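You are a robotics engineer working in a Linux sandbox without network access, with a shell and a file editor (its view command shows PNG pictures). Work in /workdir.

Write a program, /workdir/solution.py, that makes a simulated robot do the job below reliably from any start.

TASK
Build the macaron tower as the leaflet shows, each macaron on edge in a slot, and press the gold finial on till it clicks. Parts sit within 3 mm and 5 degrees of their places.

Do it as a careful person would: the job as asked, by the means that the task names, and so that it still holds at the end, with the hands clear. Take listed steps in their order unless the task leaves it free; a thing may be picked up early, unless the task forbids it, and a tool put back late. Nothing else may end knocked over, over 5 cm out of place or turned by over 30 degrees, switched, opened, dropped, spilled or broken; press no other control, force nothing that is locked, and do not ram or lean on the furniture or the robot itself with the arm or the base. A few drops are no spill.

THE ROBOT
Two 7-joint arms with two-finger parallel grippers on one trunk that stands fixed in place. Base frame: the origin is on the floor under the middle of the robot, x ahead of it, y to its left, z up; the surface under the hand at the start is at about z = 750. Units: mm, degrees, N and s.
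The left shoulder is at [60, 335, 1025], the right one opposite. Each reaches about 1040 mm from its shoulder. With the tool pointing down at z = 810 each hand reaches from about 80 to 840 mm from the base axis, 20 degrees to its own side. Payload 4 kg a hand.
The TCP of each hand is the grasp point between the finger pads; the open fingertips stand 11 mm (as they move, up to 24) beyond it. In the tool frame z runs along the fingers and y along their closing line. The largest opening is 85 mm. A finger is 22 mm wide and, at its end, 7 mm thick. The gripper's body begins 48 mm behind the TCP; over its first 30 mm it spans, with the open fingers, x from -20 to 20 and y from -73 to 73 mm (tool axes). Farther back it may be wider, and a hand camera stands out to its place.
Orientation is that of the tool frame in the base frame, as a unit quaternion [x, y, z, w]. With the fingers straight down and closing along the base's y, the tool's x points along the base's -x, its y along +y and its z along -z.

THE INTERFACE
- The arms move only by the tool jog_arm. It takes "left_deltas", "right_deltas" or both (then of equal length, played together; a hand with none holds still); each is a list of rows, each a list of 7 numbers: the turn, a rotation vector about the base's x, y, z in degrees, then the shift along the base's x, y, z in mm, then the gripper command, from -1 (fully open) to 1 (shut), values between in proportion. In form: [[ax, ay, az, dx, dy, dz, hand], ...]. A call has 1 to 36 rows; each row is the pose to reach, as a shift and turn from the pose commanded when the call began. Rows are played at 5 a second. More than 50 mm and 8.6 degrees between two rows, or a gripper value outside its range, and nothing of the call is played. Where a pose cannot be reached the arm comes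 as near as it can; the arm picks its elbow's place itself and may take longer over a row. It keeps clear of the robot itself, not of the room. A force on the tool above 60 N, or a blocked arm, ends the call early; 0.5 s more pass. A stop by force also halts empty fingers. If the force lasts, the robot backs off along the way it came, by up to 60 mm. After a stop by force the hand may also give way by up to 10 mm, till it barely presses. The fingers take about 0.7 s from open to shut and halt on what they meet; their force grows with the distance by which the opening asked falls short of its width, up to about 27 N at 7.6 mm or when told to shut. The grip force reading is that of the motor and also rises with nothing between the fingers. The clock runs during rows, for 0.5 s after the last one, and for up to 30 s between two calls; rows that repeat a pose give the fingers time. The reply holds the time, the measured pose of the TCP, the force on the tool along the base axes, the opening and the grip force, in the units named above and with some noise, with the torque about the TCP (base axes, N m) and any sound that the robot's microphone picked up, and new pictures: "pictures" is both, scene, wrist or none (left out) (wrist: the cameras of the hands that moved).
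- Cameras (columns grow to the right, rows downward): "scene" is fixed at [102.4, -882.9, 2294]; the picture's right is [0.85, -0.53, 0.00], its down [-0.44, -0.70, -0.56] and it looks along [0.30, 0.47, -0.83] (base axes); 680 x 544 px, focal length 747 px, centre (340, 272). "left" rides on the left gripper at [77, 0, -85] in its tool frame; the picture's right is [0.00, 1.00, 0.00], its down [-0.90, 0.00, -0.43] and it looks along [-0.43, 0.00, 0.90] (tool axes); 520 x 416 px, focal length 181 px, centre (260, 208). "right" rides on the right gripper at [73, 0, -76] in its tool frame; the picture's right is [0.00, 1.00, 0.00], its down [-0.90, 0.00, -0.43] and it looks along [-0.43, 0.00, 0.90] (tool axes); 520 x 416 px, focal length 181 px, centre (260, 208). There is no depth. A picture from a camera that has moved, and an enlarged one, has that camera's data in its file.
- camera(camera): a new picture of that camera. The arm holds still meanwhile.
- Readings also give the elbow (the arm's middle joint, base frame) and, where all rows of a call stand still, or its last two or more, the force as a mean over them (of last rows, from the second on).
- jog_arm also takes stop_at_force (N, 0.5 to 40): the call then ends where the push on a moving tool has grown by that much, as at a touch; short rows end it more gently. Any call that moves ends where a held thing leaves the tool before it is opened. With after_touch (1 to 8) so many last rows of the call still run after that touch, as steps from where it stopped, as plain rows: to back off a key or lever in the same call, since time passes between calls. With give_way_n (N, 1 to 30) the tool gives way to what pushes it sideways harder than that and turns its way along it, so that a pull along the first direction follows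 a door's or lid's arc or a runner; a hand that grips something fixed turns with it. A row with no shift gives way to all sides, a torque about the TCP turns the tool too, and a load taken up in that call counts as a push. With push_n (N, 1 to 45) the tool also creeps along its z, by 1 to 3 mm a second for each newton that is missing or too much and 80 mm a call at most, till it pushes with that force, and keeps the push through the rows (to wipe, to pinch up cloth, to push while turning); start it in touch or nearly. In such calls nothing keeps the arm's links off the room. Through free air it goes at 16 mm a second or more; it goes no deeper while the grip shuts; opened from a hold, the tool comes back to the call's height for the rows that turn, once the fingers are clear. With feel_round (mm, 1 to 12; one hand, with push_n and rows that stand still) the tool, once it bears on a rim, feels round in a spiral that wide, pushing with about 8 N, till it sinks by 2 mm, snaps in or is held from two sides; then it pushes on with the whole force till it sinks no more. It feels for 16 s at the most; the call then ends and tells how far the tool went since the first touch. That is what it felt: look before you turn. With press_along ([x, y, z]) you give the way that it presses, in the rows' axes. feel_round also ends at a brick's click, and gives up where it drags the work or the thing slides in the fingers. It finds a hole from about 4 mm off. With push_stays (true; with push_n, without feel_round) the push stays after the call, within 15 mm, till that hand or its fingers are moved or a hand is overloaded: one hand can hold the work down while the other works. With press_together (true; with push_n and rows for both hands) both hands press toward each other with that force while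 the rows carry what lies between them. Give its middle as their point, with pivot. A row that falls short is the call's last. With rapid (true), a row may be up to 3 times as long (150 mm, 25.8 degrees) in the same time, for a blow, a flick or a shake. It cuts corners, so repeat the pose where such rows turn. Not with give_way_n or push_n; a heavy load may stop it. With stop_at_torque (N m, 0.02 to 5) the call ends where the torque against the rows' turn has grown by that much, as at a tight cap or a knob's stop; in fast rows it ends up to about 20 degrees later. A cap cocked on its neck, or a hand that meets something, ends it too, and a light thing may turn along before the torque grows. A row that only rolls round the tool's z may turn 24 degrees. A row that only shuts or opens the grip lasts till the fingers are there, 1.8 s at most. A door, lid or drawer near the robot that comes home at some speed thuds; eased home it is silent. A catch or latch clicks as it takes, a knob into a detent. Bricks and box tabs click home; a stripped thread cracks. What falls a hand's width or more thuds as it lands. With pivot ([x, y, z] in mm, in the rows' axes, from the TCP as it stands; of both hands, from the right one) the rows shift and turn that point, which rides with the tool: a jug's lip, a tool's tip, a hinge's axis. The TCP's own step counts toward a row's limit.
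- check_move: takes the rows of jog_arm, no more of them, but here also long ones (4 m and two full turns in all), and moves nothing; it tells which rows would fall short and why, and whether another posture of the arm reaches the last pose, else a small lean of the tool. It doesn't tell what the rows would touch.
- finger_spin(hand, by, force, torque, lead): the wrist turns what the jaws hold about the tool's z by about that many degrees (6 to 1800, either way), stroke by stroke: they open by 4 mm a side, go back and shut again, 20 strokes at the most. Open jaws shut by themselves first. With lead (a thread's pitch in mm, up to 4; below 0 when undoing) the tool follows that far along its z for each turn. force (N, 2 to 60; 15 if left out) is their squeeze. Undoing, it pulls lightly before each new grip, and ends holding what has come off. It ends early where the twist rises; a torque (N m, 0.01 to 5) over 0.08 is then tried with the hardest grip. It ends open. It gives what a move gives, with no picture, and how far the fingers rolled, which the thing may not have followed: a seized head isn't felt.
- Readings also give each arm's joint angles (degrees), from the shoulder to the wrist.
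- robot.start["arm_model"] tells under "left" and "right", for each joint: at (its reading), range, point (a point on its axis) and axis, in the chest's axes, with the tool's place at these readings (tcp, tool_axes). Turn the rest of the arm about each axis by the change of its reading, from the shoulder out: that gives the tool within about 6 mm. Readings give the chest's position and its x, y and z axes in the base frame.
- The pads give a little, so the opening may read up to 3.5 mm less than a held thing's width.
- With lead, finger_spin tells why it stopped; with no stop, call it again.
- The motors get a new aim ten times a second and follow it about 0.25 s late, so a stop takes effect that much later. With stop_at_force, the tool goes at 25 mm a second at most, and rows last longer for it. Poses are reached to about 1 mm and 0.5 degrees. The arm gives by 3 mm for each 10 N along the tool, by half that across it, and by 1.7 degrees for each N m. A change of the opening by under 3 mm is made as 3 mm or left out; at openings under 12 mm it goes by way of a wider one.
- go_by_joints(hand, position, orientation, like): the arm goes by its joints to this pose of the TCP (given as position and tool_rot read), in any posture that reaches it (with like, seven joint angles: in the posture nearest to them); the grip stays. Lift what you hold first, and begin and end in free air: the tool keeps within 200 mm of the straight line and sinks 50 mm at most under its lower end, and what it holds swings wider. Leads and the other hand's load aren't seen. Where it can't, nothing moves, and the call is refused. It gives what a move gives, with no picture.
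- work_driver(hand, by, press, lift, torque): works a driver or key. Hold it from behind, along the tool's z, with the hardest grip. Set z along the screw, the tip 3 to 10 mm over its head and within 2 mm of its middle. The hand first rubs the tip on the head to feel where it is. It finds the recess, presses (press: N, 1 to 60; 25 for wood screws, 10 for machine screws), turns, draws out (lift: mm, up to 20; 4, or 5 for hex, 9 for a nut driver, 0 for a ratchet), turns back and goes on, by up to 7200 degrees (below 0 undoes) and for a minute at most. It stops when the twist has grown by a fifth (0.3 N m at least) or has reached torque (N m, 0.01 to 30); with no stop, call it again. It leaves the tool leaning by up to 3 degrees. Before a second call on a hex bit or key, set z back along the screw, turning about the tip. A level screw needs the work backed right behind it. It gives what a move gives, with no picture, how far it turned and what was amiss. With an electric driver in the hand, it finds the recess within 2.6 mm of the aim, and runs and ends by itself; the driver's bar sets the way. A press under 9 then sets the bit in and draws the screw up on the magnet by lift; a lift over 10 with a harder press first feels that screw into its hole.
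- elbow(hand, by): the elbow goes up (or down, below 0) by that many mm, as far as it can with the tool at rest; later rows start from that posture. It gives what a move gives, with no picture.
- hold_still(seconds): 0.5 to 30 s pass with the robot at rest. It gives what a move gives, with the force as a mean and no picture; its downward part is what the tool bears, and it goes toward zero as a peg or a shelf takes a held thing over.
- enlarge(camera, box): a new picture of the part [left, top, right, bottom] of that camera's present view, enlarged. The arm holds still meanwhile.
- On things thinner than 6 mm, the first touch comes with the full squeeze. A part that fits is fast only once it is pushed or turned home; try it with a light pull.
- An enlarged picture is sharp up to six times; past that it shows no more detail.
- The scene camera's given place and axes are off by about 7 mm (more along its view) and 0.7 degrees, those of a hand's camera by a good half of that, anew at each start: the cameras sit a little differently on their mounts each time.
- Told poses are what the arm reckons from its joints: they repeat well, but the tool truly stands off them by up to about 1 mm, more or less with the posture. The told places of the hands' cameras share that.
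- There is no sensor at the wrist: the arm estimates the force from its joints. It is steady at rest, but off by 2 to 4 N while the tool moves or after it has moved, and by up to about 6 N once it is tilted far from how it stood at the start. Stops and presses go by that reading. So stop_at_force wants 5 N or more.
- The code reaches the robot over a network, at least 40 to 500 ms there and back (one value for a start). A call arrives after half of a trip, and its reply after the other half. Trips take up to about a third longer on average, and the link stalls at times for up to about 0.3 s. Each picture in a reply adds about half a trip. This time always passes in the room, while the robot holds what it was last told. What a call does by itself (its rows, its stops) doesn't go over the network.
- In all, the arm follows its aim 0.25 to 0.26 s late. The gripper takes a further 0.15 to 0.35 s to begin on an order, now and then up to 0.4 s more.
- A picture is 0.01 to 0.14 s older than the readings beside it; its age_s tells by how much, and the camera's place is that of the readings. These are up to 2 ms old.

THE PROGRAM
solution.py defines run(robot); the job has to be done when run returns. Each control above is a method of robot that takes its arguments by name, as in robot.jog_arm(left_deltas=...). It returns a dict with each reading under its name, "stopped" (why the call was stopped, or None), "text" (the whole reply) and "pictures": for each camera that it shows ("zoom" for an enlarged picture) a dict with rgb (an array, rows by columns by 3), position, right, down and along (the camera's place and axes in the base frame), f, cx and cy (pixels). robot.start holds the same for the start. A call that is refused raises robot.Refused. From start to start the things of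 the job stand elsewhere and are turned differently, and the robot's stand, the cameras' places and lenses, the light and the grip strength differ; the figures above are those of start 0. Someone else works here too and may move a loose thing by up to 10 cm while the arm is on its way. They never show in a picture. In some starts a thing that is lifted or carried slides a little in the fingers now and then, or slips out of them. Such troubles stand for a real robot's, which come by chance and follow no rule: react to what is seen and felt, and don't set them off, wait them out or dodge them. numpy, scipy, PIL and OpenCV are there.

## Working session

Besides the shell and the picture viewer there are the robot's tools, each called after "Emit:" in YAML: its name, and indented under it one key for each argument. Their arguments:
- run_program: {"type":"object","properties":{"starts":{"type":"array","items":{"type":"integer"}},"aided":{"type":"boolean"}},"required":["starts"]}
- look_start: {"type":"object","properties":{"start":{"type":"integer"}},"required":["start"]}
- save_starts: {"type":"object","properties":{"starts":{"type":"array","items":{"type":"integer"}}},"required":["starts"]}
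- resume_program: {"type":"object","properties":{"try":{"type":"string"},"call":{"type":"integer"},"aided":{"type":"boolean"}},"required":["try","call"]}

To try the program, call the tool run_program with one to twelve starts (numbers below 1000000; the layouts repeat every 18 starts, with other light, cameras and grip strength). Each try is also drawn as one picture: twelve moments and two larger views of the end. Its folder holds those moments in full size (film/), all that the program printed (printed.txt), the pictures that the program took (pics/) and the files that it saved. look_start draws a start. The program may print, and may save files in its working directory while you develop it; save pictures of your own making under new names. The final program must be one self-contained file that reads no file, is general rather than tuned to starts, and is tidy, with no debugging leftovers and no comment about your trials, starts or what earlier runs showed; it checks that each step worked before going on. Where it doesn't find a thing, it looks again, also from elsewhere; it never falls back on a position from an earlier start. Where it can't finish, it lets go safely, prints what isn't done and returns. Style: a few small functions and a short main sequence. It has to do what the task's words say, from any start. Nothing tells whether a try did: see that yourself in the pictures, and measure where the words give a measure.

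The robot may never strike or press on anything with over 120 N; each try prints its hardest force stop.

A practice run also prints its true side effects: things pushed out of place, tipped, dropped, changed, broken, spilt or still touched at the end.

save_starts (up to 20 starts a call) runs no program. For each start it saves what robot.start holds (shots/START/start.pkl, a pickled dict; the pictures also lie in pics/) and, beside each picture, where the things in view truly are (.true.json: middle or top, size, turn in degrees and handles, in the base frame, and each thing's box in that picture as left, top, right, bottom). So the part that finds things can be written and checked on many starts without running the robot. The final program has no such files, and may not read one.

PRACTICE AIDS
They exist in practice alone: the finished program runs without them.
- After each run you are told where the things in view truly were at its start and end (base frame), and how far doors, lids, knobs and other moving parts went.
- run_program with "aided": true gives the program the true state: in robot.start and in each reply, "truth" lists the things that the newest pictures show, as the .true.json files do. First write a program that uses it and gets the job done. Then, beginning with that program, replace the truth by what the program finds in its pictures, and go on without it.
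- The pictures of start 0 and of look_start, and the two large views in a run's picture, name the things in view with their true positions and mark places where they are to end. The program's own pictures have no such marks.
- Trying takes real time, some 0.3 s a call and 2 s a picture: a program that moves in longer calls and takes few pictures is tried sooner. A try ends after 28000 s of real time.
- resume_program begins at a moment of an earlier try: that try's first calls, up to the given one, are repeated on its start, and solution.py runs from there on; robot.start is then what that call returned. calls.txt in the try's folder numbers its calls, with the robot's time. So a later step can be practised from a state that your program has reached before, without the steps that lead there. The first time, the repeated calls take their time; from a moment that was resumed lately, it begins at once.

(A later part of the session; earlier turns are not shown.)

```bash
cd /workdir && cat src/f_job.py dev/hooks.py dev/build.sh dev/rp.py
```

```text
# ---------------------------------------------------------------- finding the parts

# A fit's leeway along and about the axes: of the base for a part at rest or just set, of the tool for a held one.
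AT_REST, JUST_SET, IN_HAND = (10, 10, .1, .1, .1, 15), (2, 2, 1, 3, 3, 4), (3, .3, 3, 1, 8, 1)
LOOKOUTS = [[(540, 100, -90), (540, 370, -90)], [(600, -20, 0), (640, 330, 0), (430, 200, -140)]]  # x, y outward, heading
CALIBRATION = [(-100, 15, 12, (45, 0, 160)), (100, 15, 12, (45, 0, 160)), (0, 30, 0, (20, 0, 160)),
               (0, 5, 0, (45, 90, 190)), (0, 5, 0, (45, -90, 190)), (0, 5, 0, (35, 0, 95))]  # heading, tilt, lean, base in the tool frame


class Job:
    """What is known of the table."""

    def __init__(self, robot):
        self.arms = [Arm(robot, "left"), Arm(robot, "right")]
        self.table = 750.0
        self.tower, self.loose, self.racks = [], [], []

    def top_plate(self):
        return [part for part in self.tower if part.kind.slots][-1]

    def relief(self):
        return Relief(self.tower + self.loose, self.racks, self.table)

    def safe_height(self):
        return max([self.table + 70] + [part.bodies()[-1][:, 2].max() for part in self.tower]) + 115

    def missing(self, kind):
        return LEAFLET.count(kind) - sum(part.kind is kind for part in self.tower + self.loose)

    def park(self, arm):
        pose = pointing(arm.mirror * [370, 370, self.table + 330], 0)
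        if np.linalg.norm(offset(arm.pose, pose)) > 10:
            arm.travel(pose, self.safe_height())

    def go(self, arm, pose):
        self.park(next(other for other in self.arms if other is not arm))
        arm.travel(arm.within_reach(pose), self.safe_height())


def find_plate(arm, wide, kind, height, leeway=1):
    spot = likeliest_ring(wide, kind, height)
    guesses = [Part(kind, shift(spot) @ turn(Z, heading)) for heading in range(0, 360 // kind.slots, 10)]
    part, share = best_fit(arm.look_at(guesses[0]), guesses, (10, 10, leeway, .1, .1, 15))
    return part if share > .7 else None


def identify(job, arm, wide, colour, point):
    """The part that shows as a blob of this colour at this point, or None."""
    camera, guesses = wide.pose[:3, 3], []
    for kind in {kind for kind in LEAFLET if kind.colour == colour}:
        for tilt, height in kind.stances:
            seen = camera + (point - camera) * (job.table + height - camera[2]) / (point[2] - camera[2])
            for heading in range(0, 180 if kind in MACARONS else 360, 45) if tilt else [0]:
                guesses.append(Part(kind, resting(kind, (tilt, height), seen - height * Z, heading)))
    part, share = best_fit(arm.look_at(guesses[0]), guesses, AT_REST)
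    return part if share > .55 else None


def take_stock(job, arm):
    """Adds what the arm's camera shows to the loose parts."""
    def is_new(point):
        return all(np.linalg.norm((point - part.grip_point())[:2]) > 24 for part in job.tower + job.loose)
    wide = arm.look()
    for kind in (BASE, LARGE, SMALL):
        part = job.missing(kind) and find_plate(arm, wide, kind, job.table + kind.stances[0][1] - HUB)
        if part:
            job.loose.append(part)
    for colour in ("purple", "teal", "white", "gold"):
        for point in blobs(wide, colour, job.table)[:10]:
            if is_new(point) and any(job.missing(kind) > 0 for kind in LEAFLET if kind.colour == colour):
                part = identify(job, arm, wide, colour, point)
                if part and is_new(part.grip_point()):
                    job.loose.append(part)


def survey(job):
    """Finds the loose parts afresh, from further lookouts if the first ones don't show them all."""
    job.loose = []
    for lookouts in LOOKOUTS:
        for arm in job.arms:
            for x, y, heading in lookouts:
                if any(job.missing(kind) > 0 for kind in LEAFLET):
                    job.go(arm, pointing(arm.mirror * [x, y, job.table + 320], heading * arm.mirror[1]))
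                    take_stock(job, arm)
    job.racks += [part.grip_point() for part in job.loose if part.kind in MACARONS and part.pose[2, 3] > job.table + SEAT + RACK / 2]


def find_base(job, arm):
    """Takes the table's colour as grey, then finds the base, with its x at the slot that faces the robot."""
    for x, y, heading in sum(LOOKOUTS, []):
        job.go(arm, pointing(arm.mirror * [x, y - 60, job.table + 320], heading * arm.mirror[1]))
        arm.grey = np.ones(3, np.float32)
        wide = arm.look()
        pixels = wide.project(box((400, 850), (-400, 400), (job.table, job.table), 10))
        columns, rows = np.int32(pixels[wide.sample("clear", pixels) > .5]).T
        arm.grey = np.median(wide.rgb[rows, columns], 0)
        base = find_plate(arm, arm.view(arm.picture), BASE, job.table + BASE.stances[0][1] - HUB, 20)
        if base:
            return Part(BASE, min(base.pose @ look_alikes(BASE), key=lambda pose: pose[0, 0]))
    raise Trouble("the base is not to be seen")


def calibrate(job, arm):
    """Works out how the camera sits on the hand by looking at the base from several sides. Gives the base."""
    base, sights = find_base(job, arm), []
    bearing = twist(X, (base.pose[:3, 3] - arm.shoulder) * [1, 1, 0], Z)
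    for heading, tilt, lean, seen_at in CALIBRATION:
        attitude = turn(Z, bearing) @ turn(Y, -tilt) @ pointing([0, 0, 0], heading * arm.mirror[1], lean)
        job.go(arm, shift(base.pose[:3, 3] * [1, 1, 0] + (job.table + 14) * Z) @ attitude @ shift(-np.array(seen_at)))
        found = find_plate(arm, arm.look(), BASE, job.table + 14, 20)
        if not found or np.linalg.norm(found.pose[:2, 3] - base.pose[:2, 3]) > 30:
            raise Trouble("the base is no longer where it was")
        view = arm.look_at(found)
        matched = match(view, BASE, found.pose, 2)
        sights.append((view, view.pose, found.pose, [column[matched[0][:, 2] == 0] for column in matched]))

    def errors(by):
        for view, mount, _, _ in sights:
            view.pose = mount @ nudged(np.eye(4), by[:6])
        return np.concatenate([misses(view, frame(pose[:3, :3] if 0 else turn(Z, twist(X, pose[:3, 0], Z))[:3, :3], base.pose[:3, 3] + by[6:]), matched) for view, _, pose, matched in sights])
    by = np.zeros(9)
    for tolerance in (10, 3, 1):
        by = solve(errors, by, (20, 20, 20, 3, 3, 3, 30, 30, 30), tolerance)
    arm.eye = arm.eye @ nudged(np.eye(4), by[:6])
    _log('CAL', [np.round(np.sqrt(np.mean(e**2)),2).item() for e in np.array_split(errors(by), len(sights))])
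    arm.look()
    pose = shift(by[6:]) @ base.pose
    return Part(BASE, fit(arm.look_at(Part(BASE, pose)), BASE, pose, (1, 1, .1, .1, .1, 5))[0])


def check_grip(arm):
    """Measures how the held part sits in the fingers."""
    part = Part(arm.held.kind, arm.pose @ arm.held.pose)
    arm.look()
    pose, share = fit(arm.look_at(part, masked=False), part.kind, part.pose, IN_HAND, arm.pose)
    if share > .3:
        arm.held.pose = inverse(arm.pose) @ pose


def check_tower(job, arm):
    """Measures the top plate anew and lets the rest of the tower follow it; tells whether it was where expected."""
    top, wide = job.top_plate(), arm.look()
    pose, share = fit(arm.look_at(top), top.kind, top.pose, (3, 3, .3, .1, .1, 2))
    if share < .5:
        found = find_plate(arm, wide, top.kind, top.pose[2, 3])
        if not found:
            raise Trouble("the tower is not where it was")
        pose = min(found.pose @ look_alikes(top.kind), key=lambda alike: np.linalg.norm(offset(top.pose, alike)))
    change = pose @ inverse(top.pose)
    for part in job.tower:
        part.pose = change @ part.pose
    return share >= .5


# ---------------------------------------------------------------- moving the parts

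def seats_for(job, kind):
    """Where parts of this kind belong, in the frame of the top plate. The tiers' first slots line up with the base's."""
    top = job.top_plate()
    if kind in MACARONS:
        return list(slot_frames(top.kind) @ shift(SEAT * Z) @ turn(X, 90))
    if kind.slots:
        return [shift(STOREY * Z) @ turn(Z, twist(top.pose[:3, 0], job.tower[0].pose[:3, 0], Z))]
    return [shift(HUB * Z)]


def table_poses(job, kind, stance):
    """Poses at a free spot from which a part is easily taken again."""
    spot = job.relief().free_spot(70 + kind.ring / 2)
    return np.vstack([resting(kind, stance, spot, heading) @ look_alikes(kind)[::1 if kind.slots else 2] for heading in range(120, 241, 20)])


def choose(job, kind, seats):
    """Shares the parts out among the seats and plans the easiest move; failing that, a move to a better spot."""
    relief, parts = job.relief(), [part for part in job.loose if part.kind is kind]
    def best(part, goals):
        return min((plan_move(arm, part, goals, relief) for arm in job.arms), key=lambda plan: plan.cost)
    plans = [[best(part, job.top_plate().pose @ seat @ look_alikes(kind)) for seat in seats] for part in parts]
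    costs = np.reshape([[min(plan.cost, 1e3) for plan in row] for row in plans], (len(parts), len(seats)))
    for row, seat in sorted(zip(*linear_sum_assignment(costs)), key=lambda pair: costs[pair]):
        if np.isfinite(plans[row][seat].cost):
            plans[row][seat].seat = seat
            return plans[row][seat]
    for stance in kind.stances[:2]:
        for part in parts:
            plan = best(part, table_poses(job, kind, stance))
            if np.isfinite(plan.cost):
                return plan
    raise Trouble(f"no {kind.name} is in sight and within reach")


def lower(arm, tool):
    """Feels its way down to a tool pose; gives how far above it the hand was stopped."""
    if not arm.jog(shift(14 * Z) @ tool, stop_at_force=9):
        arm.jog(tool, step=2, stop_at_force=8)
    return arm.pose[2, 3] - tool[2, 3]


def pick(job, plan):
    arm, part = plan.arm, plan.part
    job.go(arm, shift(20 * Z) @ part.pose @ plan.grasp @ shift((-120 if part.kind.slots else -55) * Z))
    arm.fingers(plan.width + SLACK)
    arm.look()
    part.pose, share = fit(arm.look_at(part), part.kind, part.pose, AT_REST)
    if share < .5:
        raise Trouble(f"the {part.kind.name} is not where it was")
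    tool = part.pose @ plan.grasp
    arm.jog(shift(40 * Z) @ tool)
    if lower(arm, tool) > 2.5:
        raise Trouble(f"the fingers met something on the way to the {part.kind.name}")
    arm.fingers(plan.width - (1.8 if part.kind in MACARONS else 9))
    if abs(arm.gap - plan.width) > 3:
        arm.fingers(plan.width + SLACK)
        raise Trouble(f"the fingers missed the {part.kind.name}")
    job.loose.remove(part)
    arm.held = Part(part.kind, inverse(arm.pose) @ part.pose)
    arm.jog(shift(45 * Z) @ arm.pose, step=12)
    check_grip(arm)


def let_go(arm):
    """Opens the fingers and lifts them off; gives the part as it was left."""
    part, arm.held = Part(arm.held.kind, arm.pose @ arm.held.pose), None
    arm.fingers(arm.gap + SLACK - 2)
    arm.jog(shift(45 * Z) @ arm.pose, step=12)
    return part


def put_on_table(job, arm):
    kind, relief = arm.held.kind, job.relief()
    for stance in kind.stances[:2]:
        goals = table_poses(job, kind, stance)
        index = plan_delivery(arm, goals, relief)
        if index is not None:
            job.go(arm, shift(60 * Z) @ goals[index] @ inverse(arm.held.pose))
            check_grip(arm)
            lower(arm, goals[index] @ inverse(arm.held.pose))
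            job.loose.append(let_go(arm))
            return
    raise Trouble(f"there is no way to put the {kind.name} down")


def tower_outlook(job, tool, kind):
    """A pose, turned like this one, from which the camera sees the top plate past a held part."""
    pose = frame(tool[:3, :3], job.top_plate().pose[:3, 3]) @ shift([-125, 0, -180] if kind.slots else [-45, 0, -150])
    return shift(max(tool[2, 3] + 50 - pose[2, 3], 0) * Z) @ pose


def press_home(arm):
    """Pushes the finial down until it clicks."""
    for _ in range(12):
        arm.jog(shift(-1.5 * Z) @ arm.pose, step=.5, stop_at_force=40)
        if "click" in arm.reply["text"]:
            return True
        if arm.force[2] > 40:
            break
    return False


def put_on_tower(job, arm, seat):
    """Sets the held part into a seat; tells whether the arm can do so the way it holds the part."""
    kind = arm.held.kind
    index = plan_delivery(arm, job.top_plate().pose @ seat @ look_alikes(kind), job.relief())
    if index is None:
        return False
    def tool():
        return job.top_plate().pose @ seat @ look_alikes(kind)[index] @ inverse(arm.held.pose)
    job.go(arm, tower_outlook(job, tool(), kind))
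    if not check_tower(job, arm):
        return put_on_tower(job, arm, seat)
    check_grip(arm)
    arm.jog(arm.within_reach(shift((50 if kind in MACARONS else 28) * Z) @ tool()))
    arm.jog(shift(28 * Z) @ tool())
    check_grip(arm)
    spare = max(1, -job.relief().headroom(tool(), arm.gap + SLACK)) if kind in MACARONS else -.5
    short = lower(arm, shift(spare * Z) @ tool())
    if kind is FINIAL and short < 8 and press_home(arm):
        short = 0
    if short > 3:
        arm.jog(shift(30 * Z) @ arm.pose)
        raise Trouble(f"the {kind.name} did not go in")
    outlook = tower_outlook(job, arm.pose, PURPLE)
    let_go(arm)
    arm.jog(arm.within_reach(shift(30 * Z) @ outlook))
    goal = job.top_plate().pose @ seat
    arm.look()
    pose, share = fit(arm.look_at(Part(kind, goal)), kind, goal, JUST_SET)
    if share < .4:
        raise Trouble(f"the {kind.name} is not in its place")
    job.tower.append(Part(kind, pose if kind.slots else goal))
    return True


def add_part(job, kind, seats):
    """Fills one of the seats with a part of this kind."""
    plan = None
    for _ in range(6):
        try:
            if not (plan and plan.arm.held):
                plan = choose(job, kind, seats)
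                pick(job, plan)
            if put_on_tower(job, plan.arm, seats[plan.seat]):
                del seats[plan.seat]
                return
            put_on_table(job, plan.arm)
        except Trouble as trouble:
            print(f"Looking again: {trouble}.")
            survey(job)
    raise Trouble(f"the {kind.name} could not be set")


def run(robot):
    job, seats = Job(robot), []
    try:
        for arm in job.arms:
            job.tower = [calibrate(job, arm)]
        job.table = job.tower[0].grip_point()[2] - BASE.stances[0][1]
        survey(job)
        for kind in LEAFLET[1:]:
            seats = seats or seats_for(job, kind)
            add_part(job, kind, seats)
        print("The tower is built.")
    except Trouble as trouble:
        print(f"Stopped: {trouble}. Not done:", ", ".join(kind.name for kind in LEAFLET[len(job.tower):]))
    for arm in job.arms:
        if arm.held:
            put_on_table(job, arm)
        job.park(arm)


# ======== practice hooks ========
import sys as _sys, time as _time, pickle as _pickle, traceback as _tb, os as _os
np.set_printoptions(suppress=True,precision=1,linewidth=220)
_S={'n':0,'t':0,'truth':[],'robot':None,'fits':[],'pic':None}
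def _log(*a):
    with open('log.txt','a') as f: print(f"{_S['t']:.0f}s #{_S['n']}",*a,file=f)
def _true(kind,p):
    T=[t for t in _S['truth'] if kind.name in t['name']]
    return min(T,key=lambda t:np.linalg.norm(np.array(t['centre'])-p)) if T else None
def _mid(kind,pose):
    z={'base':9.4,'large tier':14.4,'small tier':14.4,'column':26.5,'finial':29}.get(kind.name,0); return apply(pose,z*Z)
def _cmp(kind,pose):
    p=_mid(kind,pose); t=_true(kind,p); ax=pose[:3,2]
    s=f"{kind.name} {p} tilt {np.degrees(np.arccos(min(1,ax[2]))):.1f} az {np.degrees(np.arctan2(ax[1],ax[0])):.0f}"+(f" yaw {np.degrees(np.arctan2(pose[1,0],pose[0,0])):.1f}" if kind.slots else '')
    if t:
        s+=f" | err {p-t['centre']} tyaw {t['yaw']} ttilt {t['tilt']}"
        if kind.slots: m=360/kind.slots; s+=f" dyaw {(np.degrees(np.arctan2(pose[1,0],pose[0,0]))-t['yaw']+90+m/2)%m-m/2:.1f}"
    return s
class _Robot:
    def __init__(s,r): s._r=r; s.start=r.start; s.Refused=r.Refused
    def __getattr__(s,name):
        def call(**k):
            _S['n']+=1
            try: r=getattr(s._r,name)(**k)
            except s.Refused as e: _log('REFUSED',name,e,{a:np.round(b) for a,b in k.items() if a in('position','like')}); raise
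            _S['t']=r.get('t',_S['t'])
            if name in('camera','enlarge'):
                if name=='camera': _S['truth']=list(r.get('truth',[]))
                else: _S['truth']=_S['truth']+list(r.get('truth',[]))
            else:
                side=k.get('hand') or ('left' if 'left_deltas' in k else 'right')
                extra={a:v for a,v in r.items() if not a.startswith(('left','right','chest')) and a not in('t','text','truth','pictures','stopped')}
                _log('   ',name[:3],side[0],np.array(r[side+'_position']),'F',r[side+'_wrist_force'],'gap',r[side+'_finger_gap'],r[side+'_grip_force'],'q',np.round(r[side+'_joint angles']).astype(int),'elb',int(r[side+'_elbow'][1]),k.get('stop_at_force',''),r['stopped'] or '',extra or '')
            return r
        return call
_view=Arm.view
def _view2(self,picture,masked=True):
    v=_view(self,picture,masked); v.src=dict(picture={k:x for k,x in picture.items() if k!='rgb'},eye=self.eye,grey=self.grey,tool=self.pose,gap=self.gap,side=self.side,n=_S['n'],held=self.held and (self.held.kind.name,self.held.pose),masked=masked); return v
Arm.view=_view2
_fit=fit
def fit(view,kind,pose,spreads,axes=np.eye(4)):
    out=_fit(view,kind,pose,spreads,axes); who=_sys._getframe(1).f_code.co_name
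    if who not in('best_fit','<listcomp>'):
        d=offset(inverse(axes)@pose@shift(kind.grip*Z),inverse(axes)@out[0]@shift(kind.grip*Z))
        _log('FIT',who,f'{out[1]:.2f}',len(match(view,kind,out[0],2)[0]),'d',d,_cmp(kind,out[0]))
        _S['fits'].append(dict(who=who,kind=kind.name,guess=pose,pose=out[0],share=out[1],spreads=spreads,axes=axes,true=_true(kind,_mid(kind,out[0])),**view.src))
    return out
_best_fit=best_fit
def best_fit(view,guesses,spreads):
    part,share=_best_fit(view,guesses,spreads); _log('SEE',f'{share:.2f}',len(match(view,part.kind,part.pose,2)[0]),_cmp(part.kind,part.pose))
    _S['fits'].append(dict(who='see',kind=part.kind.name,guess=guesses[0].pose,pose=part.pose,share=share,spreads=spreads,axes=np.eye(4),true=_true(part.kind,_mid(part.kind,part.pose)),**view.src)); return part,share
def _wrap(name,show):
    f=globals()[name]
    def g(*a,**k):
        t=_time.process_time(); r=f(*a,**k); _log(name.upper(),show(r,*a),f'cpu {_time.process_time()-t:.1f}'); return r
    globals()[name]=g
def _tool(T): return f"lean {np.degrees(np.arccos(-T[2,2])):.0f} camz {T[2,0]:.2f} head {np.degrees(np.arctan2(T[1,0],T[0,0])):.0f}"
_wrap('choose',lambda p,job,kind,seats:f"{kind.name} {p.arm.side} cost {p.cost:.2f} seat {p.seat} at {p.part.grip_point()} {_tool(p.part.pose@p.grasp)} width {p.width} depth {finger_tip(p.width)-(inverse(p.grasp)@np.r_[0,0,kind.grip,1])[2]:.1f}")
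_wrap('plan_delivery',lambda i,arm,goals,relief:None if i is None else _tool(goals[i]@inverse(arm.held.pose)))
_wrap('calibrate',lambda b,job,arm:f"{offset(np.eye(4),arm.eye)} {_cmp(BASE,b.pose)}")
_wrap('survey',lambda r,job:f"missing {[k.name for k in set(LEAFLET) if job.missing(k)]}")
_wrap('lower',lambda r,arm,tool:f"short {r:.1f} off {offset(tool,arm.pose)}")
_init=Trouble.__init__
def _tinit(self,*a): _log('TROUBLE',*a); _init(self,*a)
Trouble.__init__=_tinit
_run=run
def run(robot):
    r=_Robot(robot)
    try: _run(r)
    except Exception: _log(_tb.format_exc()); raise
    finally: _pickle.dump(_S['fits'],open('fits.pkl','wb'))
#!/bin/bash
cd /workdir; cat src/[a-z]_*.py > solution.py
if [ "$1" != final ]; then cat dev/hooks.py $@ >> solution.py; fi
python3 -c "import ast;ast.parse(open('solution.py').read())" && wc -l solution.py
exec(open('/workdir/dev/t1.py').read())
from PIL import Image
KINDS={k.name:k for k in LEAFLET}
def load(run): 
    F=pickle.load(open(f'/workdir/runs/{run}/fits.pkl','rb'))
    for f in F: f['run']=run
    return F
def hidden(f):
    h=[apply(f['tool'],box(*s)) for s in hand_boxes(f['gap'])[:6]]+[apply(f['tool'],box((-40,24),(-45,45),(-75,-45)))]
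    if f['held'] and f['masked']: h+=[apply(f['tool']@f['held'][1],b) for b in KINDS[f['held'][0]].solids]
    return h
IDX={}
def key(c): return tuple(np.r_[c['position'],c['cx'],c['cy'],c['f']])
def mk(f):
    import json
    if f['run'] not in IDX: IDX[f['run']]={key(json.load(open(j))):j[:-4]+'png' for j in glob.glob(f"/workdir/runs/{f['run']}/pics/*zoom.json")}
    K=min(IDX[f['run']],key=lambda k:np.abs(np.array(k)-key(f['picture'])).sum())
    rgb=np.array(Image.open(IDX[f['run']][K]).convert('RGB'))
    return View(dict(f['picture'],rgb=rgb),f['eye'],f['grey'],hidden(f)),rgb
def show(fs,cols=3,scale=1,refit=False,maps=None):
    ims=[]
    for f in fs:
        v,rgb=mk(f); k=KINDS[f['kind']]; T,s=fit(v,k,f['guess'],f['spreads'],f['axes']) if refit else (f['pose'],f['share'])
        ims.append(draw(v,k,T,rgb,f"{f['run'][4:]} #{f['n']} {f['who']} {s:.2f}"))
        if maps: ims.append(np.dstack([np.uint8(np.clip(v.maps[k.colour],0,1)*255)]*3))
    savegrid(ims,cols,scale=scale)
if __name__=='__main__' and len(sys.argv)>2:
    F=load(sys.argv[1]); show([f for f in F if str(f['n']) in sys.argv[2].split(',')],int(sys.argv[3]) if len(sys.argv)>3 else 3,maps=len(sys.argv)>4)
```

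View /workdir/start0/pics/000_scene.png

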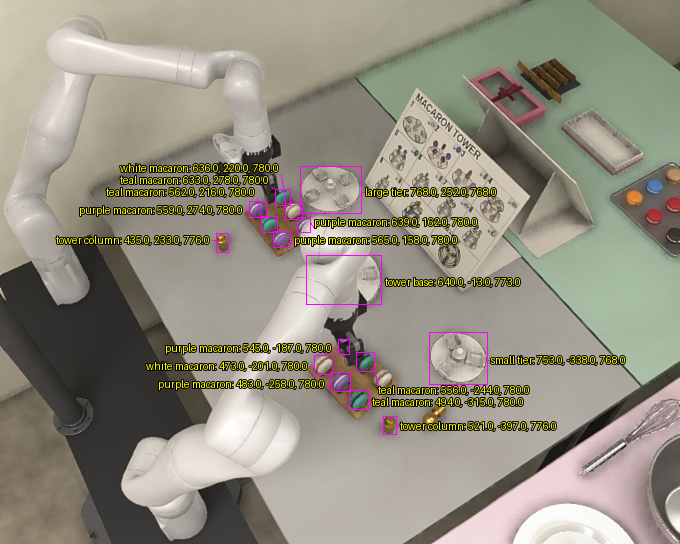

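```bash
cd /workdir && cat dev/t1.py && ls runs runs/010_start0 && grep -v '#[0-9]*     ' runs/010_start0/log.txt | cut -c1-200 | head -90
```

```text
import sys,pickle,glob
import numpy as np, cv2
for f in sorted(glob.glob('/workdir/src/[a-c]_*.py')): exec(compile(open(f).read(),f,'exec'))
np.set_printoptions(suppress=True,precision=2,linewidth=200)
def draw(view,kind,pose,rgb,label='',size=None):
    im=np.ascontiguousarray(rgb.copy()); im[view.maps['clear']<.5]//=np.array([1,2,2],np.uint8); im[view.maps['clear']<.5]+=np.array([0,0,40],np.uint8)
    m=match(view,kind,pose,2); uv=view.project(apply(pose,m[0])); e=np.zeros(len(uv)); e[m[3]]=misses(view,pose,m)
    for p,h,x in zip(uv,m[3],e): cv2.circle(im,(int((p[0]-.5)*16),int((p[1]-.5)*16)),20,(255,0,0) if not h else (0,255,0) if abs(x)<.8 else (0,0,255),-1,cv2.LINE_AA,4)
    cv2.putText(im,label,(3,14),0,.5,(255,255,0),1); return im
import os
if os.path.exists("/workdir/tmp/a.png"): os.remove("/workdir/tmp/a.png")
def savegrid(ims,cols,fn='/workdir/tmp/a.png',scale=1):
    h=max(i.shape[0] for i in ims); w=max(i.shape[1] for i in ims)
    W=np.zeros((h*((len(ims)+cols-1)//cols),w*cols,3),np.uint8)
    for k,i in enumerate(ims): W[h*(k//cols):h*(k//cols)+i.shape[0],w*(k%cols):w*(k%cols)+i.shape[1]]=i
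    cv2.imwrite(fn,cv2.resize(W,None,fx=scale,fy=scale,interpolation=cv2.INTER_AREA)[...,::-1])
runs:
002_start1
003_start11
004_start11
005_start11
006_start11
007_start0
007_start1
007_start13
007_start14
007_start16
007_start23
007_start3
007_start35
007_start4
007_start7
007_start8
007_start9
008_start4
008_start7
009_start0
010_start0

runs/010_start0:
calls.txt
film
film.png
fits.pkl
log.txt
pics
printed.txt
solution.py
13s #4 SEE 0.87 220 base [640.8 -10.8 772. ] tilt 0.0 az -135 yaw 45.3 | err [ 0.8  2.2 -1. ] tyaw -80.0 ttilt 0 dyaw -0.7
20s #8 SEE 0.84 220 base [641.1 -11.2 771.4] tilt 0.0 az -145 yaw 45.4 | err [ 1.1  1.8 -1.6] tyaw -80.0 ttilt 0 dyaw -0.6
37s #14 SEE 0.84 220 base [641.1 -12.8 771.6] tilt 0.0 az -95 yaw 45.6 | err [ 1.1  0.2 -1.4] tyaw -80.0 ttilt 0 dyaw -0.4
49s #20 SEE 0.82 220 base [640.3 -11.9 771.3] tilt 0.0 az -119 yaw 45.5 | err [ 0.3  1.1 -1.7] tyaw -80.0 ttilt 0 dyaw -0.5
56s #25 SEE 0.85 220 base [639.1 -11.8 770.8] tilt 0.0 az -122 yaw 45.7 | err [-0.9  1.2 -2.2] tyaw -80.0 ttilt 0 dyaw -0.3
60s #29 SEE 0.80 220 base [639.6 -11.4 771.9] tilt 0.0 az -118 yaw 45.5 | err [-0.4  1.6 -1.1] tyaw -80.0 ttilt 0 dyaw -0.5
66s #34 SEE 0.79 220 base [639.3 -11.9 771.5] tilt 0.0 az -127 yaw 45.5 | err [-0.7  1.1 -1.5] tyaw -80.0 ttilt 0 dyaw -0.5
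66s #35 CAL [0.3, 0.19, 0.27, 0.32, 0.27, 0.25]
66s #37 FIT calibrate 0.82 220 d [-0.1 -0.1 -0.   0.  -0.   0.3] base [640.4 -11.8 773.5] tilt 0.1 az -143 yaw -170.4 | err [0.4 1.2 0.5] tyaw -80.0 ttilt 0 dyaw -0.4
66s #37 CALIBRATE [-1.7  0.1 -2.1  0.1  0.3  0. ] base [640.4 -11.8 773.5] tilt 0.1 az -143 yaw -170.4 | err [0.4 1.2 0.5] tyaw -80.0 ttilt 0 dyaw -0.4 cpu 1.6
78s #42 SEE 0.89 220 base [640.7 -23.2 757.3] tilt 0.0 az -171 yaw 45.4 | err [  0.7 -10.2 -15.7] tyaw -80.0 ttilt 0 dyaw -0.6
84s #46 SEE 0.75 220 base [647.  -14.6 756.7] tilt 0.0 az -142 yaw 45.1 | err [  7.   -1.6 -16.3] tyaw -80.0 ttilt 0 dyaw -0.9
102s #52 SEE 0.77 220 base [641.7  -7.5 755.9] tilt 0.0 az -86 yaw 45.2 | err [  1.7   5.5 -17.1] tyaw -80.0 ttilt 0 dyaw -0.8
114s #58 SEE 0.80 220 base [641.1 -13.7 754.6] tilt 0.0 az -108 yaw 45.4 | err [  1.1  -0.7 -18.4] tyaw -80.0 ttilt 0 dyaw -0.6
121s #63 SEE 0.84 220 base [633.5 -18.3 756.4] tilt 0.0 az 156 yaw 45.3 | err [ -6.5  -5.3 -16.6] tyaw -80.0 ttilt 0 dyaw -0.7
125s #67 SEE 0.85 220 base [633.4 -17.4 755.3] tilt 0.0 az -97 yaw 45.3 | err [ -6.6  -4.4 -17.7] tyaw -80.0 ttilt 0 dyaw -0.7
131s #72 SEE 0.75 220 base [633.5 -17.5 756.3] tilt 0.0 az -174 yaw 45.6 | err [ -6.5  -4.5 -16.7] tyaw -80.0 ttilt 0 dyaw -0.4
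131s #73 CAL [0.19, 0.17, 0.22, 0.38, 0.32, 0.2]
131s #75 FIT calibrate 0.75 220 d [-0.  -0.1  0.   0.  -0.   0.1] base [639.1 -13.9 775.1] tilt 0.1 az -168 yaw -170.4 | err [-0.9 -0.9  2.1] tyaw -80.0 ttilt 0 dyaw -0.4
131s #75 CALIBRATE [  0.2   1.3 -19.8   0.2  -0.1  -0.2] base [639.1 -13.9 775.1] tilt 0.1 az -168 yaw -170.4 | err [-0.9 -0.9  2.1] tyaw -80.0 ttilt 0 dyaw -0.4 cpu 1.7
143s #80 SEE 0.93 175 large tier [769.3 253.7 767.9] tilt 0.0 az 29 yaw 0.0 | err [ 1.3  1.7 -0.1] tyaw -90.0 ttilt 0 dyaw 0.0
143s #81 SEE 0.16 196 small tier [776.2 239.3 770. ] tilt 0.0 az -150 yaw 17.5 | err [ 23.2 577.3   2. ] tyaw -76.0 ttilt 0 dyaw -56.5
143s #82 SEE 0.71 89 purple macaron [559.9 274.3 781.5] tilt 90.0 az 96 | err [0.9 0.3 1.5] tyaw 3.0 ttilt 90
143s #83 SEE 0.89 89 purple macaron [565.8 158.7 781.5] tilt 90.0 az 94 | err [0.8 0.7 1.5] tyaw 3.0 ttilt 90
143s #84 SEE 0.92 90 purple macaron [639.5 162.5 781.5] tilt 90.0 az 93 | err [0.5 0.5 1.5] tyaw 3.0 ttilt 90
143s #85 SEE 0.70 90 teal macaron [633.7 278.2 781.5] tilt 90.0 az 97 | err [0.7 0.2 1.5] tyaw 3.0 ttilt 90
143s #86 SEE 0.78 89 teal macaron [562.8 216.6 781.5] tilt 90.0 az 91 | err [0.8 0.6 1.5] tyaw 3.0 ttilt 90
143s #87 SEE 0.71 90 white macaron [636.8 220.1 781.5] tilt 90.0 az 94 | err [0.8 0.1 1.5] tyaw 3.0 ttilt 90
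143s #88 SEE 0.46 92 white macaron [ 888.1 -130.8  771.5] tilt 90.0 az 68 | err [415.1  70.2  -8.5] tyaw 11.0 ttilt 90
143s #89 SEE 0.36 99 white macaron [ 915.9 -107.4  781.5] tilt 90.0 az 38 | err [ 279.9 -327.4    1.5] tyaw 3.0 ttilt 90
143s #90 SEE 0.15 91 white macaron [796.2 300.2 781.5] tilt 90.0 az 99 | err [160.2  80.2   1.5] tyaw 3.0 ttilt 90
143s #91 SEE 0.37 109 white macaron [920.9  29.4 781.5] tilt 90.0 az 31 | err [ 284.9 -190.6    1.5] tyaw 3.0 ttilt 90
143s #92 SEE 0.48 99 white macaron [925.4 177.5 771.5] tilt 90.0 az 113 | err [289.4 -42.5  -8.5] tyaw 3.0 ttilt 90
143s #93 SEE 0.31 95 white macaron [566.8 -46.3 781.5] tilt 90.0 az 43 | err [ 93.8 154.7   1.5] tyaw 11.0 ttilt 90
143s #94 SEE 0.25 48 white macaron [710.  284.9 771.5] tilt 90.0 az 133 | err [74.  64.9 -8.5] tyaw 3.0 ttilt 90
143s #95 SEE 0.29 100 white macaron [698.  -39.6 781.5] tilt 90.0 az 38 | err [  62.  -259.6    1.5] tyaw 3.0 ttilt 90
143s #96 SEE 0.24 89 white macaron [664.7  63.1 771.5] tilt 90.0 az 87 | err [  28.7 -156.9   -8.5] tyaw 3.0 ttilt 90
143s #97 SEE 0.71 56 column [436.4 233.2 778. ] tilt 0.0 az -73 | err [1.4 0.2 2. ] tyaw -134.0 ttilt 0
143s #98 SEE 0.36 79 column [ 914.4 -127.4  764.5] tilt 90.0 az -136 | err [393.4 269.6 -11.5] tyaw -154.0 ttilt 0
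161s #101 SEE 0.17 196 small tier [761.1 266.5 770.2] tilt 0.0 az -136 yaw 80.8 | err [  8.1 604.5   2.2] tyaw -76.0 ttilt 0 dyaw 6.8
161s #102 SEE 0.50 80 white macaron [959.2 216.8 781.5] tilt 90.0 az 97 | err [323.2  -3.2   1.5] tyaw 3.0 ttilt 90
161s #103 SEE 0.47 113 white macaron [897.3 154.3 781.5] tilt 90.0 az 21 | err [261.3 -65.7   1.5] tyaw 3.0 ttilt 90
161s #104 SEE 0.43 96 white macaron [837.7 609.3 771.5] tilt 90.0 az 86 | err [201.7 389.3  -8.5] tyaw 3.0 ttilt 90
161s #105 SEE 0.36 91 white macaron [683.3 653.1 781.5] tilt 90.0 az 133 | err [ 47.3 433.1   1.5] tyaw 3.0 ttilt 90
161s #106 SEE 0.19 106 white macaron [761.5 178.  771.5] tilt 90.0 az 49 | err [125.5 -42.   -8.5] tyaw 3.0 ttilt 90
161s #107 SEE 0.44 72 white macaron [679.5 601.8 781.5] tilt 90.0 az 82 | err [ 43.5 381.8   1.5] tyaw 3.0 ttilt 90
161s #108 SEE 0.44 100 white macaron [904.6 602.1 781.5] tilt 90.0 az 84 | err [268.6 382.1   1.5] tyaw 3.0 ttilt 90
161s #109 SEE 0.37 91 white macaron [377.6 656.8 781.5] tilt 90.0 az 8 | err [-258.4  436.8    1.5] tyaw 3.0 ttilt 90
161s #110 SEE 0.22 101 white macaron [806.  286.1 771.5] tilt 90.0 az 60 | err [170.   66.1  -8.5] tyaw 3.0 ttilt 90
178s #114 SEE 0.99 106 small tier [ 753.3 -339.9  769.4] tilt 0.0 az -147 yaw 74.1 | err [ 0.3 -1.9  1.4] tyaw -76.0 ttilt 0 dyaw 0.1
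178s #115 SEE 0.81 88 purple macaron [ 544.9 -188.   781.5] tilt 90.0 az 102 | err [-0.1 -1.   1.5] tyaw 11.0 ttilt 90
178s #116 SEE 0.76 89 purple macaron [ 481.1 -265.1  771.5] tilt 90.0 az 102 | err [-1.9 -7.1 -8.5] tyaw 11.0 ttilt 90
178s #117 SEE 0.78 89 teal macaron [ 555.9 -251.1  771.5] tilt 90.0 az 101 | err [-0.1 -7.1 -8.5] tyaw 11.0 ttilt 90
178s #118 SEE 0.79 90 teal macaron [ 491.9 -323.6  771.5] tilt 90.0 az 101 | err [-2.1 -8.6 -8.5] tyaw 11.0 ttilt 90
178s #119 SEE 0.56 89 white macaron [ 471.3 -201.8  781.5] tilt 90.0 az 100 | err [-1.7 -0.8  1.5] tyaw 11.0 ttilt 90
178s #120 SEE 0.80 90 white macaron [ 566.1 -301.4  781.5] tilt 90.0 az 101 | err [  93.1 -100.4    1.5] tyaw 11.0 ttilt 90
178s #121 SEE 0.98 84 finial [ 615.4 -430.6  766.1] tilt 86.0 az -164
178s #122 SEE 0.97 67 column [ 519.7 -397.4  778. ] tilt 0.0 az 91 | err [-1.3 -0.4  2. ] tyaw -154.0 ttilt 0
178s #122 SURVEY missing [] cpu 8.0
178s #122 CHOOSE purple macaron right cost 0.40 seat 3 at [ 481.1 -265.1  771.5] lean 10 camz -0.17 head -78 width 40 depth 10.0 cpu 0.8
199s #127 FIT pick 0.30 88 d [  1.8   8.1   0.   -0.    0.  -23.2] purple macaron [ 482.8 -257.   771.5] tilt 90.0 az 78 | err [-0.2  1.  -8.5] tyaw 11.0 ttilt 90
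199s #127 TROUBLE the purple macaron is not where it was
211s #132 SEE 0.88 184 large tier [769.3 253.7 767.8] tilt 0.0 az 31 yaw 0.1 | err [ 1.3  1.7 -0.2] tyaw -90.0 ttilt 0 dyaw 0.1
211s #133 SEE 0.12 196 small tier [621.2 -38.5 770.3] tilt 0.0 az 87 yaw 43.8 | err [-131.8  299.5    2.3] tyaw -76.0 ttilt 0 dyaw -30.2
211s #134 SEE 0.70 89 purple macaron [560.  274.1 781.5] tilt 90.0 az 96 | err [1.  0.1 1.5] tyaw 3.0 ttilt 90
211s #135 SEE 0.90 89 purple macaron [639.6 162.4 781.5] tilt 90.0 az 94 | err [0.6 0.4 1.5] tyaw 3.0 ttilt 90
211s #136 SEE 0.91 89 purple macaron [566.  158.6 781.5] tilt 90.0 az 95 | err [1.  0.6 1.5] tyaw 3.0 ttilt 90
211s #137 SEE 0.70 91 teal macaron [633.8 278.1 781.5] tilt 90.0 az 96 | err [0.8 0.1 1.5] tyaw 3.0 ttilt 90
211s #138 SEE 0.76 88 teal macaron [562.9 216.5 781.5] tilt 90.0 az 91 | err [0.9 0.5 1.5] tyaw 3.0 ttilt 90
211s #139 SEE 0.72 90 white macaron [636.9 220.1 781.5] tilt 90.0 az 94 | err [0.9 0.1 1.5] tyaw 3.0 ttilt 90
211s #140 SEE 0.41 71 white macaron [ 942.5 -120.4  771.5] tilt 90.0 az 25 | err [ 306.5 -340.4   -8.5] tyaw 3.0 ttilt 90
211s #141 SEE 0.48 89 white macaron [ 878.9 -126.9  781.5] tilt 90.0 az 65 | err [405.9  74.1   1.5] tyaw 11.0 ttilt 90
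211s #142 SEE 0.17 93 white macaron [790.3 277.8 781.5] tilt 90.0 az 12 | err [154.3  57.8   1.5] tyaw 3.0 ttilt 90
211s #143 SEE 0.39 110 white macaron [933.9  31.3 771.5] tilt 90.0 az 39 | err [ 297.9 -188.7   -8.5] tyaw 3.0 ttilt 90
211s #144 SEE 0.14 90 white macaron [675.8 269.5 781.5] tilt 90.0 az 44 | err [39.8 49.5  1.5] tyaw 3.0 ttilt 90
211s #145 SEE 0.41 101 white macaron [912.7 178.  764.5] tilt 0.0 az 37 | err [276.7 -42.  -15.5] tyaw 3.0 ttilt 90
211s #146 SEE 0.27 95 white macaron [567.5 -47.7 781.5] tilt 90.0 az 44 | err [ 94.5 153.3   1.5] tyaw 11.0 ttilt 90
211s #147 SEE 0.22 90 white macaron [661.1  59.6 771.5] tilt 90.0 az 139 | err [  25.1 -160.4   -8.5] tyaw 3.0 ttilt 90
211s #148 SEE 0.27 83 white macaron [714.5  -8.3 764.5] tilt 0.0 az 55 | err [  78.5 -228.3  -15.5] tyaw 3.0 ttilt 90
211s #149 SEE 0.73 56 column [436.5 233.1 778. ] tilt 0.0 az -42 | err [1.5 0.1 2. ] tyaw -134.0 ttilt 0
211s #150 SEE 0.19 88 column [970.3  49.6 764.5] tilt 90.0 az 178 | err [ 535.3 -183.4  -11.5] tyaw -134.0 ttilt 0
211s #151 SEE 0.37 84 column [ 923.9 -119.8  764.5] tilt 90.0 az 33 | err [402.9 277.2 -11.5] tyaw -154.0 ttilt 0
230s #154 SEE 0.18 131 small tier [605.6 151.2 770.1] tilt 0.0 az -75 yaw 16.2 | err [-147.4  489.2    2.1] tyaw -76.0 ttilt 0 dyaw -57.8
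230s #155 SEE 0.48 82 white macaron [971.5 214.4 771.5] tilt 90.0 az 97 | err [335.5  -5.6  -8.5] tyaw 3.0 ttilt 90
230s #156 SEE 0.42 112 white macaron [897.4 154.1 781.5] tilt 90.0 az 22 | err [261.4 -65.9   1.5] tyaw 3.0 ttilt 90
230s #157 SEE 0.37 91 white macaron [383.  667.  771.5] tilt 90.0 az 4 | err [-253.   447.    -8.5] tyaw 3.0 ttilt 90
230s #158 SEE 0.45 96 white macaron [826.1 601.2 781.5] tilt 90.0 az 75 | err [190.1 381.2   1.5] tyaw 3.0 ttilt 90
230s #159 SEE 0.33 81 white macaron [678.7 593.9 781.5] tilt 90.0 az 119 | err [ 42.7 373.9   1.5] tyaw 3.0 ttilt 90
230s #160 SEE 0.20 106 white macaron [763.6 189.2 771.5] tilt 90.0 az 9 | err [127.6 -30.8  -8.5] tyaw 3.0 ttilt 90
230s #161 SEE 0.48 82 white macaron [694.1 666.3 771.5] tilt 90.0 az 135 | err [ 58.1 446.3  -8.5] tyaw 3.0 ttilt 90
```

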